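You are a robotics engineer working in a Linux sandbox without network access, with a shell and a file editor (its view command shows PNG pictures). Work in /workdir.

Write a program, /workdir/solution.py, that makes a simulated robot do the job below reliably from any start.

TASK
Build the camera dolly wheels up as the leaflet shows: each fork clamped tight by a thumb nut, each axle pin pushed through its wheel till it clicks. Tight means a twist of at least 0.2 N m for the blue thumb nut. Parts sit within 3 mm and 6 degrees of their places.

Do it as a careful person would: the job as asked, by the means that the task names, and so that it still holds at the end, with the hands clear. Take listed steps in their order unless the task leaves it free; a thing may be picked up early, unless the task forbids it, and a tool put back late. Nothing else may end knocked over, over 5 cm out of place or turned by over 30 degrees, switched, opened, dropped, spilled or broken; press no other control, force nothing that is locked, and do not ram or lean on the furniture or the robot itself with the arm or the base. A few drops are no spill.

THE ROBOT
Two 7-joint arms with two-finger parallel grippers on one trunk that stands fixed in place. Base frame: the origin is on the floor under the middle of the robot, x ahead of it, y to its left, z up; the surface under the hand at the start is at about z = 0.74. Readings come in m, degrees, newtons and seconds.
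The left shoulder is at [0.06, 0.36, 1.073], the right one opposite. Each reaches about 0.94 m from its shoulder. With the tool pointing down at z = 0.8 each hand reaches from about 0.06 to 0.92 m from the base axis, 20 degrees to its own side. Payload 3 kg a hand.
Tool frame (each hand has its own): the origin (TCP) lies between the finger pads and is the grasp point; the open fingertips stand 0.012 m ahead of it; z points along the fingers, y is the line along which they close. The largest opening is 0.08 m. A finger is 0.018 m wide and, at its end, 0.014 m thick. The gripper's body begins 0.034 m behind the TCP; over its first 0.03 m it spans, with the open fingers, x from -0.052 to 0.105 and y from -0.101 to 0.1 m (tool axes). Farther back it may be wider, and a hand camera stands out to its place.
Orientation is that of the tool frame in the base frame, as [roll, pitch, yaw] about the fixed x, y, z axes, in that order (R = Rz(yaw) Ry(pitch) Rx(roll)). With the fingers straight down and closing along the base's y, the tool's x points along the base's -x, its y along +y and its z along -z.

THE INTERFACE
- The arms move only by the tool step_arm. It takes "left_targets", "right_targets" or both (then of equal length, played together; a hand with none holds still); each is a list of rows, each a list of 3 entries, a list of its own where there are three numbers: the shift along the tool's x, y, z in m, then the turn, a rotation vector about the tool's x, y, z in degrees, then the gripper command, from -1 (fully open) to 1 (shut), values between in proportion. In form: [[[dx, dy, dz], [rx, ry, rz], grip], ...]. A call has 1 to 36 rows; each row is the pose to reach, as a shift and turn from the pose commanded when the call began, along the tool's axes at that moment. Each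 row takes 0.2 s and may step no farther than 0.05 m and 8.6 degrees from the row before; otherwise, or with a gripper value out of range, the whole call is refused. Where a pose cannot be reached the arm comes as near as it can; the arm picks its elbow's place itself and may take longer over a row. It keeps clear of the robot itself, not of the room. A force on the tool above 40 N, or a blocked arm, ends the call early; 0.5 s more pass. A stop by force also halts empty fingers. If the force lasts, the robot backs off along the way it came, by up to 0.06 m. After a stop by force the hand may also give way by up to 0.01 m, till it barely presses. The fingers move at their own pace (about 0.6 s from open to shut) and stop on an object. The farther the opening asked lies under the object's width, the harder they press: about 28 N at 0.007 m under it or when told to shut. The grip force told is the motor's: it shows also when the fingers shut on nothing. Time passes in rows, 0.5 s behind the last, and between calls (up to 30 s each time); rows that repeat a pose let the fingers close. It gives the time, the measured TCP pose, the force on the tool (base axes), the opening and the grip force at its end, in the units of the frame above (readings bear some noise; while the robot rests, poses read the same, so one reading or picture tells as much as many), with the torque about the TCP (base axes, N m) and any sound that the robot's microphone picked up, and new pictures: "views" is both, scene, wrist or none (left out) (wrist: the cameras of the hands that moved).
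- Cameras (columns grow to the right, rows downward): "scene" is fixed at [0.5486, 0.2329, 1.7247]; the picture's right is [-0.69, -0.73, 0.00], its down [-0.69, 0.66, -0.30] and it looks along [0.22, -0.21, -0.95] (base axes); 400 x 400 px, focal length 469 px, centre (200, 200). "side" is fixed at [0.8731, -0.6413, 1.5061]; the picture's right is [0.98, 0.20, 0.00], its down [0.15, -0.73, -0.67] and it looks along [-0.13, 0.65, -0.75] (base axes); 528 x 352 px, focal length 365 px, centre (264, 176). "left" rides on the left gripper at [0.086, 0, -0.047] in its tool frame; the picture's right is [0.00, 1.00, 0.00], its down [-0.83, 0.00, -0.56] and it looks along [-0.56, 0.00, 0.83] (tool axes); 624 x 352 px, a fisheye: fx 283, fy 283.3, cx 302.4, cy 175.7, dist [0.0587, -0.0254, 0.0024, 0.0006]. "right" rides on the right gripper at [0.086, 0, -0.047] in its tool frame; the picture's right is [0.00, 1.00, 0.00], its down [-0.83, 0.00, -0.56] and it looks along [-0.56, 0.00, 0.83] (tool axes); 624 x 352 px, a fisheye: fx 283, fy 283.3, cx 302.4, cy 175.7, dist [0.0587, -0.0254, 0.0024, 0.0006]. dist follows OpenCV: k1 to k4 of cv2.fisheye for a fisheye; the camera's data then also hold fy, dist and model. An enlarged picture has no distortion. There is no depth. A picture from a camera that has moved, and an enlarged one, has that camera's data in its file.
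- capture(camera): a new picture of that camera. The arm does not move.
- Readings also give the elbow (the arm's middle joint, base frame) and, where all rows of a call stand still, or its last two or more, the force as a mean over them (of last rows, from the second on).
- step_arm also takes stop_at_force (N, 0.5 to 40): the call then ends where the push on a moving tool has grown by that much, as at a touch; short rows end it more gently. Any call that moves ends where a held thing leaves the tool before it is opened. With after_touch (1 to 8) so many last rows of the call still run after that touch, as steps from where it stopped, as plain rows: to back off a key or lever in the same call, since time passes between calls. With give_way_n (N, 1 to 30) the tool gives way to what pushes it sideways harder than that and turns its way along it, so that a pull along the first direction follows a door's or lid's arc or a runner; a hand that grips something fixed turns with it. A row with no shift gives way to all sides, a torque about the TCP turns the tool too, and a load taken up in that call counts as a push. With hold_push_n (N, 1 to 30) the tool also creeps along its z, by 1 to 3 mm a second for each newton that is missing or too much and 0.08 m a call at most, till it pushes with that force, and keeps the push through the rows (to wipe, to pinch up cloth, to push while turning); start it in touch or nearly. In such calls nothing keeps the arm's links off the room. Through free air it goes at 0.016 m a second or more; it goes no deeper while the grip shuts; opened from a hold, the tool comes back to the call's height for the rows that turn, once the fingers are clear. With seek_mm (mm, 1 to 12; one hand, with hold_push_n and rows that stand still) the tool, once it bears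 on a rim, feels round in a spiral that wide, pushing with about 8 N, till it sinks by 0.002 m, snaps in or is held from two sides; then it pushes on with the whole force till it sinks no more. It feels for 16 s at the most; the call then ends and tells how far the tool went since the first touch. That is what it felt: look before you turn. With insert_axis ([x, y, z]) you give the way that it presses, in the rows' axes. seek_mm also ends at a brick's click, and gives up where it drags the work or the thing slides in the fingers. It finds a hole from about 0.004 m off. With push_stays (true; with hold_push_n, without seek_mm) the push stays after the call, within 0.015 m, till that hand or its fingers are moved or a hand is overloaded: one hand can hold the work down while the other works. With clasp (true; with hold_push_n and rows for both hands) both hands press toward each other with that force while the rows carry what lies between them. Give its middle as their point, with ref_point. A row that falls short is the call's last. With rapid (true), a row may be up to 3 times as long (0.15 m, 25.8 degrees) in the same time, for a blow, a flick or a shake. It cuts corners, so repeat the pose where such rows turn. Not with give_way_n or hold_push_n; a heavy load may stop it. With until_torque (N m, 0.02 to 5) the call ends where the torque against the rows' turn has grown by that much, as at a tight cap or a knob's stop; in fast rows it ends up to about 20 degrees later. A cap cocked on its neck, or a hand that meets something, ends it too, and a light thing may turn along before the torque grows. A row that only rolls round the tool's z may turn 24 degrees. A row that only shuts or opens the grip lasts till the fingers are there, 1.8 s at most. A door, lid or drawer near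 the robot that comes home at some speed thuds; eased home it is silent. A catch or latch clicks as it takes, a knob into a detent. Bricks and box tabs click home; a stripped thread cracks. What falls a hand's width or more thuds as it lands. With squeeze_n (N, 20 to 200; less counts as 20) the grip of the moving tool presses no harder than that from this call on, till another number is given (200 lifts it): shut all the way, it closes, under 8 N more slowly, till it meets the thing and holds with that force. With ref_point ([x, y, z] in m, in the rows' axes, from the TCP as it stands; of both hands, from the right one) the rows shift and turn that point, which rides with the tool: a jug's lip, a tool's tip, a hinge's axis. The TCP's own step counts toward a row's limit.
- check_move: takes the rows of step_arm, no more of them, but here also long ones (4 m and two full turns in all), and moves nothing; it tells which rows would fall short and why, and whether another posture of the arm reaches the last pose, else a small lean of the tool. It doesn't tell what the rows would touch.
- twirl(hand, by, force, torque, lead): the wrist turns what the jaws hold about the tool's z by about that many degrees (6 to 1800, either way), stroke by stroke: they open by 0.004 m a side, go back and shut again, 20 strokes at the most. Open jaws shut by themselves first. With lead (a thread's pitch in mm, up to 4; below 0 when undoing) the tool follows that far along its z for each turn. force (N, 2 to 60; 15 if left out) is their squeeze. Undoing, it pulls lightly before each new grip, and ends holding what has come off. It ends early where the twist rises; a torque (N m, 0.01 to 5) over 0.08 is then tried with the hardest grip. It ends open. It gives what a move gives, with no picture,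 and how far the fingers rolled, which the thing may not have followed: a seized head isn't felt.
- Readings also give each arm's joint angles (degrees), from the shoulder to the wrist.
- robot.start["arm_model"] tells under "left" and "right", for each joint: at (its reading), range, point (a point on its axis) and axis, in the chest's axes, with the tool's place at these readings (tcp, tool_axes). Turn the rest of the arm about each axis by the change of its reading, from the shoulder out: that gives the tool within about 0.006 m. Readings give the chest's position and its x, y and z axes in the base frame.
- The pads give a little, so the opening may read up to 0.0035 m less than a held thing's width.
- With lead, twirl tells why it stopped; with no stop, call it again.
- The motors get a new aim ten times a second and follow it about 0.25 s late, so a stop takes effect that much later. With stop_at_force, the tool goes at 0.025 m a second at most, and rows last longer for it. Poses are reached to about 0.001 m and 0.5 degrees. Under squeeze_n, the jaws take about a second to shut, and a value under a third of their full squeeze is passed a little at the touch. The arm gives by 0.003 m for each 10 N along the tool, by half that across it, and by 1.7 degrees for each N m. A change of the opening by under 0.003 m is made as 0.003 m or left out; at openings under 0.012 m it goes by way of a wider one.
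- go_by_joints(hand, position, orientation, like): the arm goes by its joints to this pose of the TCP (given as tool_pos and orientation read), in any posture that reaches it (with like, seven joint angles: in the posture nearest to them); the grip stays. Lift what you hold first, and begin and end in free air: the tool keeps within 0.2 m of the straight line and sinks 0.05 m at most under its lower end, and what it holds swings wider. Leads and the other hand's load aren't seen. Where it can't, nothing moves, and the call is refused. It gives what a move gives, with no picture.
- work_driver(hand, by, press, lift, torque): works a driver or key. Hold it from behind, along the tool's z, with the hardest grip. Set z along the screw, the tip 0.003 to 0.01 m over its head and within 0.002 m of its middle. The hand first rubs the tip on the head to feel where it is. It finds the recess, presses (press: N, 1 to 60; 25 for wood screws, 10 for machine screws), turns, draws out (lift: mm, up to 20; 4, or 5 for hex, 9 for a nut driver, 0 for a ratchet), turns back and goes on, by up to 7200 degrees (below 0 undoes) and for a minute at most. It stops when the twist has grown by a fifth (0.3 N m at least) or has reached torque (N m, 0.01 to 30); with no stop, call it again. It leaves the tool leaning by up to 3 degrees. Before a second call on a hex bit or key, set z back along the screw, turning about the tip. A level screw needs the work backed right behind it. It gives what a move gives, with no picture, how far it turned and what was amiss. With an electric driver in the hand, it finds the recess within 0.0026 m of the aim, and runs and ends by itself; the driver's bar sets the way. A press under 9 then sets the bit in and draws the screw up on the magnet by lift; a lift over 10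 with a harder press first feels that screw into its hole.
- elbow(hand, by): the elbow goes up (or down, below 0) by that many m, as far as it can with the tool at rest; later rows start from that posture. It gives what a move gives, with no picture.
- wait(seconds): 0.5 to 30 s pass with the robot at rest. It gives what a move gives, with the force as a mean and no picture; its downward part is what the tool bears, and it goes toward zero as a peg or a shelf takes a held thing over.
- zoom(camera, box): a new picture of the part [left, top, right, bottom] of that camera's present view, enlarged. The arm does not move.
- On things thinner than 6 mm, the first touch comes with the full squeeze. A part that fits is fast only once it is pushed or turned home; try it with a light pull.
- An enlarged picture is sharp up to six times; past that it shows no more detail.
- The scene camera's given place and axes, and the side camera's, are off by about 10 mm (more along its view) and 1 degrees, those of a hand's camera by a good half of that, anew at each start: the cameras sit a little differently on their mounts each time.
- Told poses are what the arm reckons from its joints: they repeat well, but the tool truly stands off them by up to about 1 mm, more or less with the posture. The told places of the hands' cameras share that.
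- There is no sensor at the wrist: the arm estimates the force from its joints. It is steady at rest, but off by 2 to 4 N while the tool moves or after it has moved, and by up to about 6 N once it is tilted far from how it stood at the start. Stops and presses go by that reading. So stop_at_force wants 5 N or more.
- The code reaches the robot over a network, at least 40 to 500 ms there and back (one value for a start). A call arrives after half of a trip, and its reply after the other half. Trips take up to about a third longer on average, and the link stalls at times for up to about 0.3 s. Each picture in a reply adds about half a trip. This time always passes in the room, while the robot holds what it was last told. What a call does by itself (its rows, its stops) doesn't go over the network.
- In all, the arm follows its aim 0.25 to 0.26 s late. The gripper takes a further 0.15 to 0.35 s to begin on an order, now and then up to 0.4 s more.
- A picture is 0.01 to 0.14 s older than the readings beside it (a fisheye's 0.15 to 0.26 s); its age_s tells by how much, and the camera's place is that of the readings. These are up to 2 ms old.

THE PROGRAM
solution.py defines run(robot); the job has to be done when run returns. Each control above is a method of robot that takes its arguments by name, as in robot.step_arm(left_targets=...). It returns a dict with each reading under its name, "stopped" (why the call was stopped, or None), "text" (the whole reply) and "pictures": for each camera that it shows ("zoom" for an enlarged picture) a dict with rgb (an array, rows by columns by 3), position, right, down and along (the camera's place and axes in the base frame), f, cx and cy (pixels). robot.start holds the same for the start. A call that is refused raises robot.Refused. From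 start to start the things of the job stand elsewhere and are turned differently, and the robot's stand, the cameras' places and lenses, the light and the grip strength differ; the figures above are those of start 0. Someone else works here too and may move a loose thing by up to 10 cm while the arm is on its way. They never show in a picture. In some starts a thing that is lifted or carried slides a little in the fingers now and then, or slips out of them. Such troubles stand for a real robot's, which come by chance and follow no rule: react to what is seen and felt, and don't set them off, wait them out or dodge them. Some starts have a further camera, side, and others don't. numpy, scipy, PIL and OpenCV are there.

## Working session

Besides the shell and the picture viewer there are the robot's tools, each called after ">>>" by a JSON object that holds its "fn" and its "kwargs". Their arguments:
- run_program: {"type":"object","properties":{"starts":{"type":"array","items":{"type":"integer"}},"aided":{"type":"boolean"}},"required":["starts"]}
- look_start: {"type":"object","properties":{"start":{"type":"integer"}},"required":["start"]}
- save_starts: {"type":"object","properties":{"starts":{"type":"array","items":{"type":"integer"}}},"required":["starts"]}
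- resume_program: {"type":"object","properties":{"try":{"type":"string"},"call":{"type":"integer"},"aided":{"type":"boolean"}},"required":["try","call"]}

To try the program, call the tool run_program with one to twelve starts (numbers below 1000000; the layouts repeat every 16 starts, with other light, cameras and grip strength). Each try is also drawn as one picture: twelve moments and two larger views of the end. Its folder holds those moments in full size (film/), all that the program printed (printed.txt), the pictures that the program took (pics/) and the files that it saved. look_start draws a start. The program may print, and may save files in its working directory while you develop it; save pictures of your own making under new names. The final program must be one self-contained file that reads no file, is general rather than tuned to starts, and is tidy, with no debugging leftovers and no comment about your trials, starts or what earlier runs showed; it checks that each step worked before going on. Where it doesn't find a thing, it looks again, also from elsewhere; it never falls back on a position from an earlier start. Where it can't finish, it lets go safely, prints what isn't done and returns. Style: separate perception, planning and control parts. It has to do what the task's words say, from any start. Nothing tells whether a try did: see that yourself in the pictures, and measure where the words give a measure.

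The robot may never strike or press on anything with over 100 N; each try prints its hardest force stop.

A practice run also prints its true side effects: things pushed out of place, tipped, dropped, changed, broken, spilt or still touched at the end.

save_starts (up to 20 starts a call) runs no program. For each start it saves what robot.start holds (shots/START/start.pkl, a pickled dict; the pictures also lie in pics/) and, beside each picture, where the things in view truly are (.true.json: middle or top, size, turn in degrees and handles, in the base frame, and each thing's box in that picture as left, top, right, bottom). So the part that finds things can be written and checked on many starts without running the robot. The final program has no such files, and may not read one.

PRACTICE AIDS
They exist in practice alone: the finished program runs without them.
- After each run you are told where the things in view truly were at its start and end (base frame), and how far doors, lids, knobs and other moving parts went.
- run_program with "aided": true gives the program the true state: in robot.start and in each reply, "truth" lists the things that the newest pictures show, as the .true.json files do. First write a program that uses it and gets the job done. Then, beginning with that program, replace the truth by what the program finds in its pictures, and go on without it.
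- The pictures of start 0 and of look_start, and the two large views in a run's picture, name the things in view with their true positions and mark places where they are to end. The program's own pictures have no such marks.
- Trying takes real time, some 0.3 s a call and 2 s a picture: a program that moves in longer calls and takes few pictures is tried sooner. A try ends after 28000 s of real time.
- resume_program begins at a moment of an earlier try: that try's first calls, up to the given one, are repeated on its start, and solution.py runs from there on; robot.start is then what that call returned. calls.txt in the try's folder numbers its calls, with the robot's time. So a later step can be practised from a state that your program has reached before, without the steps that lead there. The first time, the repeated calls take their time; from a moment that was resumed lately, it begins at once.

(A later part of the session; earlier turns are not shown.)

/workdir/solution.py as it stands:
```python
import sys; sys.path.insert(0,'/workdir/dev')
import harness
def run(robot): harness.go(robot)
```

```bash
cd /workdir && cat src/30_planning.py src/32_grasps.py
```

```text
# ----------------------------------------------------------------------------------------------
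# Planning: what the arms reach and what is known of the table
# ----------------------------------------------------------------------------------------------

SHOULDER = (60.0, 360.0, 1073.0)
WRIST_BACK = 207.0
WRIST_ASIDE = 88.0
ARM_SPAN = 703.0
ROLL_MIDDLE = -45.0
ROLL_SPAN = 150.0
MOST_INWARD = 26.0

STEPS = ("fork", "nut", "wheel", "pin")
SEATS = {"fork": pose(), "nut": pose((0, 0, NUT_SEAT_Z)), "wheel": pose((SLOT_X, 0, AXLE_Z)),
         "pin": pose((WALLS[-1], 0, AXLE_Z))}

# The room that a rack takes round a part that it holds: along x, along y, and its height.
RACKS = {"wheel": ((-28, 28), (-34, 34), 22), "pin": ((-62, 46), (-30, 30), 0)}
RACK_LENGTH = 140.0


def share_rack(first, second):
    return np.linalg.norm(first[:3, 3] - second[:3, 3]) < RACK_LENGTH


class Reach:
    """Which tool poses an arm can take, and lines between them that keep its wrist in range."""

    def __init__(self, sign):
        self.sign = sign
        self.shoulder = np.array(SHOULDER) * (1, sign, 1)

    def excess(self, tool):
        """By how much a pose lies too far out; negative if it is within reach."""
        offset = tool[:3, 3] - WRIST_BACK * tool[:3, 2] - self.shoulder
        along = offset @ tool[:3, 2]
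        return np.hypot(along, np.linalg.norm(offset - along * tool[:3, 2]) - WRIST_ASIDE) - ARM_SPAN

    def middle_heading(self, tool):
        return bearing(tool[:3, 3] - self.shoulder) + self.sign * ROLL_MIDDLE

    def roll(self, tool):
        """The wrist's roll from the middle of its range, counted like a heading."""
        return wrapped(heading_of(tool) - self.middle_heading(tool))

    def twist(self, tool):
        """How far the hand is turned from looking straight out from the shoulder."""
        return abs(self.roll(tool) + self.sign * ROLL_MIDDLE)

    def allows(self, *tools):
        for tool in tools:
            outward, sideways, _ = np.degrees(tool[:3, 2] @ pose(yaw=bearing(tool[:3, 3] - self.shoulder))[:3, :3])
            if self.excess(tool) > 0 or outward < -MOST_INWARD or abs(self.roll(tool)) > ROLL_SPAN - abs(sideways):
                return False
        return True

    def path(self, corners, stride):
        """Poses along lines through the corners, bent inward where reach ends, in steps that the robot takes."""
        poses = []
        for start, end in zip(corners[:-1], corners[1:]):
            first, last = (self.middle_heading(tool) + self.roll(tool) for tool in (start, end))
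            tilt_from, tilt_to = inverse(pose(start[:3, 3], first)) @ start, inverse(pose(end[:3, 3], last)) @ end
            tilt, shift = difference(tilt_from, tilt_to), end[:3, 3] - start[:3, 3]
            angle = abs(last - first) + np.linalg.norm(tilt)
            count = int(np.ceil(max(np.linalg.norm(shift) / stride, angle / 8.3) - 1e-6))
            farthest = max(0.0, self.excess(start), self.excess(end))
            for share in np.arange(1, count + 1) / max(count, 1):
                tool = pose(start[:3, 3] + share * shift, first + share * (last - first))
                tool = tool @ nudged(tilt_from, share * tilt)
                inward = unit((self.shoulder - tool[:3, 3]) * (1, 1, 0))
                poses.append(shifted(tool, max(0.0, self.excess(tool) - farthest) * inward))
        return poses or [corners[-1]]


class Site:
    """One corner of the deck: the kinds of part mounted there, and whether the next is set on already."""

    def __init__(self, end, side):
        self.offset = pose((end * STUD_AT[0], side * STUD_AT[1], DECK_TOP), 0 if end > 0 else 180)
        self.landmarks = SHAPES["deck"].around(apply(self.offset, 25 * X), 62.0)
        self.name = ("near " if side > 0 else "far ") + ("left" if end > 0 else "right")
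        self.parts = []
        self.begun = False


class Bench:
    """What is known of the things on the table."""

    def __init__(self):
        self.deck = None
        self.sites = [Site(end, side) for side in (1, -1) for end in (1, -1)]
        self.loose = {kind: [] for kind in STEPS}
        self.racked = []
        self.pulled_pins = []
        self.vanished = []
        self.failed_poses = []

    def seat(self, site, kind="fork"):
        return self.deck @ site.offset @ SEATS[kind]

    def due(self, kind):
        """The sites that are ready for a part of this kind."""
        return [site for site in self.sites if len(site.parts) == STEPS.index(kind)]

    def lacks(self, kind):
        """Whether fewer parts of a kind are known than are still needed."""
        return len(self.loose[kind]) < sum(kind not in site.parts and not site.begun for site in self.sites)

    def mounted(self):
        return [(kind, self.seat(site, kind)) for site in self.sites for kind in site.parts]

    def assembly(self):
        """The shape of the deck with all that is mounted on it."""
        parts = [(SHAPES[kind], site.offset @ SEATS[kind]) for site in self.sites for kind in site.parts]
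        return joined([(SHAPES["deck"], pose())] + parts)

    def things(self, without=None):
        """The kinds and poses of all that is known, but for one loose part."""
        loose = [(kind, part) for kind in STEPS for part in self.loose[kind] if part is not without]
        return [("deck", self.deck)] + self.mounted() + loose

    def knows(self, kind, part):
        return any(other == kind and overlap(kind, part, frame) for other, frame in self.things())

    def doubt(self, kind, part):
        """What speaks against a part that seems to lie there: nothing bears it, or it was not there before."""
        points = self.obstacles()
        near = np.linalg.norm(points[:, :2] - middle(kind, part)[:2], axis=1) < RADII[kind] + 10
        floats = lowest(kind, part) > points[near, 2].max(initial=TABLE_Z) + 16
        return 0.2 * floats + 0.08 * sum(other == kind and overlap(kind, part, frame) for other, frame in self.vanished)

    def failures(self, tool):
        """How often the hand has come to grief at about this pose."""
        return sum(within(failed, tool, 12.0, 25.0) for failed in self.failed_poses)

    def note(self, kind, part):
        self.loose[kind].append(part)
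        if kind in RACKS and is_at_rest(kind, part):
            self.racked.append((kind, part))

    def move_rack(self, pin, shift, kinds=RACKS):
        """Moves the parts of these kinds that lie in this pin's rack."""
        for part in [part for kind, part in self.racked if kind in kinds and share_rack(pin, part)]:
            part[:3, 3] += shift

    def site_holding(self, kind, part):
        """The site on whose stud this nut sits or in whose fork this pin sticks, if any."""
        for site in self.due(kind) if kind in ("nut", "pin") else []:
            seat, axis = self.seat(site, kind), 2 if kind == "nut" else 0
            offset, (out, aside) = difference(seat, part)[:3], (14, 8) if kind == "nut" else (PIN_SHAFT, 13)
            if (seat[:3, axis] @ part[:3, axis] > 0.92 and -6 < offset[axis] < out
                    and np.linalg.norm(np.delete(offset, axis)) < aside):
                return site
        return None

    def forget(self, kind, part, gone=False):
        """Strikes a loose part off the list, and the rack round it if it is gone from its place."""
        self.loose[kind] = [other for other in self.loose[kind] if other is not part]
        self.racked = [entry for entry in self.racked if not (gone and entry[1] is part)]

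    def rack_points(self):
        points = [np.zeros((0, 3))]
        for kind, part in self.racked:
            xs, ys, top = RACKS[kind]
            grid = itertools.product(np.linspace(*xs, 11), np.linspace(*ys, 9), [top - REST_Z[kind]])
            points.append(apply(part, list(grid)))
        return np.vstack(points)

    def obstacles(self, without=None):
        """Points on everything but one loose part."""
        points = [apply(frame, SHAPES[kind].points) for kind, frame in self.things(without)]
        return np.vstack(points + [self.rack_points()])


# ----------------------------------------------------------------------------------------------
# Planning: grasps and moves
# ----------------------------------------------------------------------------------------------

# A grip is the tool's pose in a part's frame. These are the ones with which the parts are mounted.
GRIPS = {"fork": [tool_pose((SLOT_X, 0, 30.0), heading) for heading in (90, -90)],
         "nut": [tool_pose((0, 0, z), 0) for z in (16.0, 18.5)],
         "wheel": [tool_pose((0, 0, 23.0), heading) for heading in (90, -90)],
         "pin": [tool_pose((PIN_HEAD / 2, 0, z), 180) for z in (6.5, 8.0)]}
WIDTHS = {"fork": 30.0, "nut": 25.0, "wheel": 18.0, "pin": 15.0}
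SEAT_YAWS = {"fork": (0,), "nut": (90, -90), "wheel": (0, 180), "pin": (0,)}
HOVERS = {"fork": (-34, 0, -22), "nut": (-12, 0, -24), "wheel": (-22, 0, -42), "pin": (-35, 0, -48)}

# Where a toppled part can be pinched: the point, the line along which the fingers close, the width.
PINCHES = {"fork": [((SLOT_X, 0, z), X, 30.0) for z in (18, 30)] + [((x, 0, 2), Y, 38.0) for x in (12, 26)],
           "nut": [((0, 0, 10), Y, 25.0)],
           "wheel": [((0, 0, 12), X, 18.0), ((0, 0, 0), Y, 50.0)],
           "pin": [((PIN_HEAD / 2, 0, 0), Y, 15.0)]}

HAND_BOXES = [((-52, -101, -110), (52, 101, -34)), ((0, -35, -80), (105, 35, -34))]
GAPE = 13.0
LOOK_HEIGHT = 62.0
MOST_LEAN = 45
REACH_DOUBT = 3.0

Grasp = namedtuple("Grasp", "cost tool grip width")


def pin_clamp(proud, heading):
    """The grip on a fork with one finger behind it and one on the head of a pin that stands so proud."""
    return tool_pose(((WALLS[0] + WALLS[-1] + PIN_HEAD + proud) / 2, 0, AXLE_Z + 16), heading)


def hand_boxes(width):
    """The room that the hand takes when it is opened for a thing of this width."""
    return np.array(gripper_shape(width + GAPE).boxes + HAND_BOXES, float)


def hand_bottom(tool, width):
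    return tool[2, 3] + (hand_boxes(width) * tool[2, :3]).min(1).sum(1).min()


def clearance(tool, width, obstacles):
    """The least room between the open hand and the obstacles."""
    points = apply(inverse(tool), obstacles)
    points = points[np.abs(points).max(1) < 135]
    gaps = [np.maximum(np.maximum(low - points, points - high), 0) for low, high in hand_boxes(width)]
    return np.linalg.norm(gaps, axis=2).min(initial=25.0)


def spins(kind, part):
    """The poses of a part that cannot be told from this one."""
    if kind == "fork":
        return [part]
    axis = part[:3, 2 if kind == "nut" else 0]
    level = unit(np.cross(Z, axis) + 1e-6 * np.cross(axis, X))
    if kind == "nut":
        first = pose(part[:3, 3], rotation=np.column_stack([np.cross(level, axis), level, axis]))
        return [first @ pose(yaw=angle) for angle in range(0, 360, 15)]
    first = pose(part[:3, 3], rotation=np.column_stack([axis, level, np.cross(axis, level)]))
    near_top = np.arange(-MOST_LEAN, MOST_LEAN + 1, 2.5)
    return [first @ turn(angle * X) for angle in (near_top if abs(axis[2]) < 0.3 else range(0, 360, 15))]


def tilt_of(kind, part):
    """How far a part is tipped from the way that it is mounted."""
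    upright = part[2, 2] if kind in ("fork", "nut") else np.hypot(part[2, 1], part[2, 2])
    return np.degrees(np.arccos(np.clip(upright, -1, 1)))


def can_approach(reach, tool):
    return reach.allows(tool, tool @ pose(-LOOK_HEIGHT * Z), shifted(tool, 32 * Z))


def grasp_cost(bench, reach, tool, room):
    """What speaks against a grasp: little room, a leaning or twisted hand, and having failed before."""
    return 0.5 * max(0, 10 - room) ** 2 + lean_of(tool) / 2 + reach.twist(tool) / 30 + 40 * bench.failures(tool)


def mounting_grasps(bench, reach, kind, part):
    """The grasps of a loose part with which it can be mounted straight away."""
    obstacles, floor, width, grasps = bench.obstacles(part), lowest(kind, part), WIDTHS[kind], []
    for spun, grip in itertools.product(spins(kind, part), GRIPS[kind]):
        tool, shallow = spun @ grip, grip[2, 3] - GRIPS[kind][0][2, 3]
        if lean_of(tool) < MOST_LEAN + 1 and can_approach(reach, tool) and hand_bottom(tool, width) > floor - 1.2:
            room = clearance(tool, width, obstacles)
            if room >= 2:
                grasps.append(Grasp(grasp_cost(bench, reach, tool, room) + 12 * shallow, tool, grip, width))
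    return grasps


def laying(kind, grip, width):
    """How a held part is laid down most nearly upright: the cost, the tool's lean and its height."""
    options = []
    for lean in range(-MOST_LEAN - 10, MOST_LEAN + 1, 5):
        tool = tool_pose((0, 0, 0), 0, lean)
        part = tool @ inverse(grip)
        bottom = lowest(kind, part)
        drop = max(0.0, bottom - hand_bottom(tool, width) + 1.5)
        options.append((tilt_of(kind, part) + 3 * drop + (lean / 20) ** 2, lean, TABLE_Z - bottom + drop))
    return cheapest(options)


def pinch_poses(kind, part):
    """Tool poses that pinch a part however it lies, clear of what it lies on, each with the width."""
    floor = lowest(kind, part) + 2.0
    for spun, (point, line, width), sign in itertools.product(spins(kind, part), PINCHES[kind], (1, -1)):
        across = sign * spun[:3, :3] @ line
        if abs(across[2]) > 0.35 or (kind == "wheel" and width < 20 and spun[2, 2] < 0.995):
            continue
        down = unit(across[2] * across - Z)
        plumb = pose(apply(spun, point), rotation=np.column_stack([np.cross(across, down), across, down]))
        for lean in (-50, -40, -30, -15, 0, 15, 25, 30, 35):
            tool = plumb @ turn(-lean * Y)
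            rise = max(0.0, floor - hand_bottom(tool, width))
            if rise * abs(tool[2, 0]) < 7.5 and rise * abs(tool[2, 2]) < 10:
                yield shifted(tool, rise * Z), width


def righting_grasps(bench, reach, kind, part):
    """The grasps of a loose part with which it can be laid down elsewhere, as upright as may be."""
    obstacles, grasps = np.vstack([bench.obstacles(part), apply(part, SHAPES[kind].points)]), []
    for tool, width in pinch_poses(kind, part):
        if can_approach(reach, tool):
            grip, room = inverse(part) @ tool, clearance(tool, width, obstacles)
            cost = grasp_cost(bench, reach, tool, room) + 2 * laying(kind, grip, width)[0] + 60 * (room < 1)
            grasps.append(Grasp(cost, tool, grip, width))
    return grasps


def any_grasps(bench, reach, kind, part):
    return mounting_grasps(bench, reach, kind, part) or righting_grasps(bench, reach, kind, part)


def placings(reach, kind, seat, grip):
    """The turns of a part about the vertical with which an arm can bring it to its seat, each with a cost."""
    options = []
    for yaw in SEAT_YAWS[kind]:
        tool = seat @ pose(yaw=yaw) @ grip
        if reach.allows(tool, tool @ pose(HOVERS[kind])):
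            options.append((-reach.roll(tool) if kind == "nut" else reach.twist(tool), yaw))
    return options


def grasps_for(bench, reach, kind, site, grasps):
    """Those of the grasps with which the site is reached, even if it turns out a little farther off."""
    seat = shifted(bench.seat(site, kind), REACH_DOUBT * X)
    return [grasp for grasp in grasps if placings(reach, kind, seat, grasp.grip)]


def next_move(bench, arms, kind, active):
    """The cheapest way to mount one more part of a kind: the cost, the arm, the loose part and the site."""
    moves, midline = [], bench.deck[1, 3]
    for arm, part in itertools.product(arms, bench.loose[kind]):
        grasps, place = mounting_grasps(bench, arm.reach, kind, part), middle(kind, part)
        for site in bench.due(kind):
            grasp, seat = cheapest(grasps_for(bench, arm.reach, kind, site, grasps)), bench.seat(site)[:3, 3]
            if grasp:
                across = sum(max(0, -arm.reach.sign * (spot[1] - midline)) for spot in (place, seat))
                order = abs(place[1] - midline) if kind == "fork" else 10 * (arm is not active)
                moves.append((grasp.cost + across + order + seat[0] / 20, arm, part, site))
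    return cheapest(moves)


def next_shift(bench, arms, kind, parts):
    """The cheapest way to take up one of these parts so as to lay it down better: the cost, arm and part."""
    return cheapest((grasp.cost, arm, part) for arm, part in itertools.product(arms, parts)
                    for grasp in any_grasps(bench, arm.reach, kind, part))


def spare_place(bench, arm, users):
    """The cost and the tool's pose of laying the held part on a free spot, best where one of the users can take it."""
    kind, grip, width = arm.load
    _, lean, height = laying(kind, grip, width)
    obstacles, spots, options = bench.obstacles(), [], []
    for spot in itertools.product(range(610, 881, 30), range(-420, 421, 30), [TABLE_Z]):
        room = np.linalg.norm(obstacles[:, :2] - spot[:2], axis=1).min() - RADII[kind]
        excess = min(user.reach.excess(tool_pose(spot + 20 * Z, 0)) for user in users)
        if room > 8 and not intrusion([bench.deck], [spot], 0) and arm.reach.excess(tool_pose(spot, 0)) < 0:
            way = np.linalg.norm(spot - arm.tool[:3, 3])
            spots.append((way / 8 + max(0, 55 - room) + 2 * max(0, excess + 25) + max(0, 660 - spot[0]) / 5, spot))
    for (cost, spot), heading in itertools.product(sorted(spots)[:15], range(0, 360, 30)):
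        tool = tool_pose((0, 0, height), heading, lean)
        tool = shifted(tool, (spot - middle(kind, tool @ inverse(grip))) * (1, 1, 0))
        if can_approach(arm.reach, tool):
            cramped = 0.5 * max(0, 15 - clearance(tool, width, obstacles)) ** 2
            rolled = abs(abs(arm.reach.roll(tool)) - 75) / 15
            options.append((cost + cramped + rolled + 40 * bench.failures(tool), tool))
    options.sort(key=lambda option: option[0])
    handy = (option for option in options
             if any(mounting_grasps(bench, user.reach, kind, option[1] @ inverse(grip)) for user in users))
    return next(handy, cheapest(options))
```

```bash
cd /workdir && cat src/50_lookout.py; cat build.sh
```

```text
# ----------------------------------------------------------------------------------------------
# The job: looking
# ----------------------------------------------------------------------------------------------

# A view is given by the hand's heading and lean, after the camera's distance or the place that it looks at.
VIEW_ANGLES = ((0, -10), (65, -5), (-30, 0), (135, -8), (25, 12))
CALIBRATION_VIEWS = ((150, 0, 0), (240, 90, -25), (150, 180, 0), (170, 100, 10), (200, 20, -25))
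LEAST_SIDES = 4
OVERVIEWS = ((745, 0, 0, -14), (700, 50, 60, -8), (790, -40, -35, -5))
STATIONS = {"left": (270.0, 20.0), "right": (-330.0, -80.0)}
SWEEP = [np.array([x, y, TABLE_Z]) for x in (650, 830) for y in range(-420, 421, 140)]
FOUND = 0.5
BORNE_OUT = 0.15
HOLE_SEEN = 0.36

# The axis along which each kind of part goes to its seat, and how far from it the part may still be.
WAYS = {"nut": (Z, 9), "wheel": (Z, 4), "pin": (X, 30)}


class Lookout:
    """Takes the hands' cameras about and keeps the bench up to date with what they show."""

    def __init__(self, arms, bench):
        self.arms, self.bench = arms, bench
        self.active = arms[0]
        self.angles = deque(VIEW_ANGLES)

    def use(self, arm):
        """Clears the table for one arm."""
        if arm is not self.active:
            self.active.park()
        self.active = arm
        return arm

    def look_down(self, point, distance, radius):
        """A view of a spot, each time from another side, by the hand in use if that one gets there."""
        others = [arm for arm in self.arms if arm is not self.active and not self.active.load]
        self.angles.rotate(-1)
        for arm, angles in itertools.product([self.active] + others, self.angles):
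            tool = arm.aimed(point, distance, *angles)
            if arm.reach.allows(tool) and arm.reach.sign * tool[1, 3] > -190:
                if not arm.load:
                    arm.preshape(FULL_OPENING)
                self.use(arm).travel(tool)
                return arm.look(point, radius)
        return None

    def overview(self, arm, variant):
        """Wide views of an arm's half of the table, from the outside inward."""
        x, aside, heading, lean = OVERVIEWS[variant % len(OVERVIEWS)]
        views = []
        for y in STATIONS[arm.side]:
            point = np.array([x, y + aside * arm.reach.sign, TABLE_Z])
            self.use(arm).travel(arm.aimed(point, 340, heading, lean))
            views.append(arm.look(point, 200))
        return views

    def calibrate(self, arm, fork):
        """Finds how the hand's camera is mounted, from a fork seen from several sides."""
        sightings, misfit = [], 0.0
        for side in CALIBRATION_VIEWS:
            point = middle("fork", fork)
            tool = arm.aimed(point, *side)
            if misfit <= 0.6 and arm.reach.allows(tool):
                arm.travel(tool)
                view = arm.look(point, 65)
                score, seen = relocate(view, SHAPES["fork"], fork, point, FREE, slack=26)
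                if score >= FOUND:
                    sightings = reconciled(sightings + [(view, seen)])
                    arm.mount, fork, misfit = solve_mount(sightings)
        return len(sightings) >= LEAST_SIDES and misfit <= 0.6

    def calibration_forks(self, arm, views):
        """The forks in these views, those first that the arm's camera can see from the most sides."""
        def sides(fork):
            return sum(arm.reach.allows(arm.aimed(middle("fork", fork), *side)) for side in CALIBRATION_VIEWS)

        found = [(sides(fork) + score, fork) for view in views for score, fork in detect(view, "fork", LEVEL, 3)
                 if score >= FOUND and sides(fork) >= LEAST_SIDES]
        return [fork for _, fork in leaders(found, 3, partial(overlap, "fork"))]

    def calibrated_overview(self, arm):
        """Calibrates an arm's camera; all the wide views that were taken for it."""
        views = []
        for variant in range(6):
            with suppress(Mishap):
                views += self.overview(arm, variant)
                forks = self.calibration_forks(arm, views[-2:])
                if forks and self.calibrate(arm, forks[variant % len(forks)]):
                    for view in views:
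                        view.remount(arm.mount)
                    return views
            arm.mount = NOMINAL_MOUNT
        raise Mishap(f"the {arm.side} camera could not be calibrated")

    def survey(self):
        """Calibrates both cameras and finds the deck and the loose parts."""
        for arm in self.arms[::-1]:
            arm.park()
        views = [view for arm in self.arms for view in self.calibrated_overview(arm)]
        if not any(self.note_deck(view, FOUND) for view in views[::-2]):
            self.find_deck()
        for kind in STEPS:
            found = [entry for view in views for entry in detect(view, kind) if entry[0] >= SEEN]
            for score, part in leaders(found, len(found), partial(overlap, kind)):
                if self.bench.lacks(kind) or score >= PLAIN:
                    self.bench.note(kind, at_rest(kind, part))

    def note_deck(self, view, least):
        """Notes the deck's pose if the view bears it out well enough, with what is mounted on it."""
        bench, shape = self.bench, self.bench.assembly()
        starts = [] if bench.deck is None else [bench.deck]
        before = yaw_of(bench.deck) if starts else 90
        for _, deck in detect(view, "deck", count=2):
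            starts.append(at_rest("deck", deck) @ pose(yaw=180 * (abs(wrapped(yaw_of(deck) - before)) > 90)))
        score, deck = best_of((relocate(view, shape, start, start[:3, 3], slack=25) for start in starts), (0, None))
        if score >= least:
            bench.deck = at_rest("deck", deck)
        return score >= least

    def find_deck(self):
        """Looks for the deck where it was, then from farther off and to either side."""
        point = np.array([770.0, -30.0, TABLE_Z]) if self.bench.deck is None else self.bench.deck[:3, 3]
        for distance, aside in ((320, 0), (340, 0), (400, 0), (380, -110), (380, 110)):
            view = self.look_down(point + aside * Y, distance, 220)
            if view and self.note_deck(view, GLIMPSED):
                return
        raise Mishap("the deck was not found")

    def strays_near(self, kind, spot):
        """The scored poses of parts of a kind near a spot that are not known yet."""
        bench, point = self.bench, np.r_[np.clip(spot[:2], (610, -440), (880, 440)), TABLE_Z + 15]
        view = self.look_down(point, 230, 135)
        found = detect_stray(view, kind, bench.things(), point) if view else []
        return [(score - bench.doubt(kind, part), part) for score, part in found if not bench.knows(kind, part)]

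    def likeliest_stray(self, kind, spot):
        """The best of the strays near a spot; a doubtful one gains if a look from another side bears it out."""
        score, part = first = best_of(self.strays_near(kind, spot), (0, None))
        others = self.strays_near(kind, middle(kind, part)) if SEEN <= score < CERTAIN else []
        again = [entry for entry in others if entry[0] >= SEEN and agree(kind, entry[1], part)]
        if again:
            score, part = best_of(again + [first])
            return score + BORNE_OUT, part
        return best_of(others + [first])

    def search(self, kind, spots):
        """Looks for a missing part near these spots, then all over the table; whether it was found."""
        bench, score, part = self.bench, 0, None
        for spot in spots + sorted(SWEEP, key=lambda place: np.linalg.norm(place - spots[0])):
            score, part = best_of([(score, part), self.likeliest_stray(kind, spot)])
            if score >= PLAIN:
                break
        if score < FOUND:
            return False
        site = bench.site_holding(kind, part)
        if site:
            site.begun = True
        else:
            bench.note(kind, part)
        return True

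    def refind(self, arm, kind, part):
        """The pose of a loose part from close by; a pin's neighbour in the rack is taken to be off by as much."""
        bench = self.bench
        bench.forget(kind, part, gone=True)
        view = arm.look(middle(kind, part), RADII[kind] + 20).behind(bench.things())
        score, seen = loose_pose(view, kind, part)
        if score < (SEEN if shows_colour(view, kind, seen) else CERTAIN):
            bench.vanished.append((kind, part))
            raise Mishap(f"a {kind} is no longer where it was")
        if kind == "pin" and is_at_rest(kind, part) and is_at_rest(kind, seen):
            bench.move_rack(part, seen[:3, 3] - part[:3, 3], kinds=[kind])
        bench.note(kind, seen)
        return seen

    def locate_site(self, view, site):
        """Renews the deck's pose from a close view of one of its sites; whether the view shows that."""
        bench, seat = self.bench, self.bench.seat(site)
        view = view.behind([(kind, frame) for kind, frame in bench.mounted() if not np.allclose(frame, seat)])
        if site.parts:
            score, fork = relocate(view, SHAPES["fork"], seat, seat[:3, 3])
            deck, least = fork @ inverse(site.offset), SEEN
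        else:
            (score, deck), least = relocate(view, site.landmarks, bench.deck, seat[:3, 3]), GLIMPSED
        if score >= least:
            stud = np.r_[apply(deck, site.offset[:3, 3])[:2], TABLE_Z + DECK_TOP]
            bench.deck = pose(stud, yaw_of(deck)) @ pose(-site.offset[:3, 3])
        return score >= least

    def locate_load_and_site(self, arm, site):
        """Renews the grip on the held part and the pose of the site below; whether that was seen."""
        kind, part = arm.load.kind, arm.tool @ inverse(arm.load.grip)
        view = arm.look((apply(self.bench.seat(site), (30, 0, 10)) + middle(kind, part)) / 2, 78)
        score, part = held_pose(view, kind, part)
        if score < GLIMPSED or abs(arm.width - arm.load.width) > 3:
            raise Mishap(f"the {kind} does not sit in the fingers")
        arm.load = arm.load._replace(grip=inverse(part) @ arm.tool)
        if not self.locate_site(view.behind([(kind, part)]), site):
            return False
        if kind == "pin" and not shows_colour(view, "wheel", self.bench.seat(site, "wheel")):
            site.parts.pop()
            raise Mishap(f"the wheel is gone from the {site.name} site")
        return True

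    def pin_has_entered(self, arm, site):
        """Whether the fork's hole is seen round the held pin, so that this has not pushed the fork along."""
        pin, wheel = arm.tool @ inverse(arm.load.grip), self.bench.seat(site, "wheel")
        view = arm.look(wheel[:3, 3], 60).behind([("pin", pin), ("wheel", wheel)])
        return along_its_way(view, "hole", self.bench.seat(site), -X, 2)[0] >= HOLE_SEEN

    def inspect(self, arm, site, kind):
        """Looks down on a site for the part that was set on; the step by which it lies from its seat."""
        bench = self.bench
        tools = [(abs(heading), bench.seat(site) @ tool_pose((35, -15 * np.sign(heading), 95), heading))
                 for heading in (90, -90, 60, -60)]
        tools.sort(key=lambda entry: (-entry[0], abs(arm.reach.roll(entry[1]) - arm.reach.roll(arm.tool))))
        sightings = []
        for tool in filter(arm.reach.allows, (tool for _, tool in tools)):
            arm.travel(tool)
            view, seat, score = arm.look(apply(bench.seat(site), (40, 0, 22)), 70), bench.seat(site, kind), 0
            if kind == "fork":
                score, fork = relocate(view.behind(bench.mounted()), SHAPES[kind], seat, seat[:3, 3], FREE)
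                step = difference(seat, fork)
            elif self.locate_site(view.behind([(kind, seat)]), site):
                score, step = along_its_way(view.behind(bench.mounted()), kind, bench.seat(site, kind), *WAYS[kind])
            if score >= SEEN:
                sightings.append((score, step))
            if score >= PLAIN or len(sightings) == 2:
                break
        if not sightings:
            raise Mishap(f"no {kind} is seen at the {site.name} site")
        return best_of(sightings)[1]


#!/bin/bash
cd /workdir; cat src/[0-9]*.py > dev/sol.py; [ "$1" = "-f" ] && cp dev/sol.py solution.py; true
```

```bash
cd /workdir && ./build.sh -f && python3 -c "import ast;ast.parse(open('solution.py').read())" && cp solution.py dev/sol_042.py && grep -n "open(\|pickle\|truth\|harness\|sys.path" solution.py; tail -5 solution.py
```

```text
    job.withdraw()
    for site in job.bench.sites:
        missing = [kind for kind in STEPS if kind not in site.parts]
        if missing:
            print(f"Not done at the {site.name} site: {', '.join(missing)}.")
```

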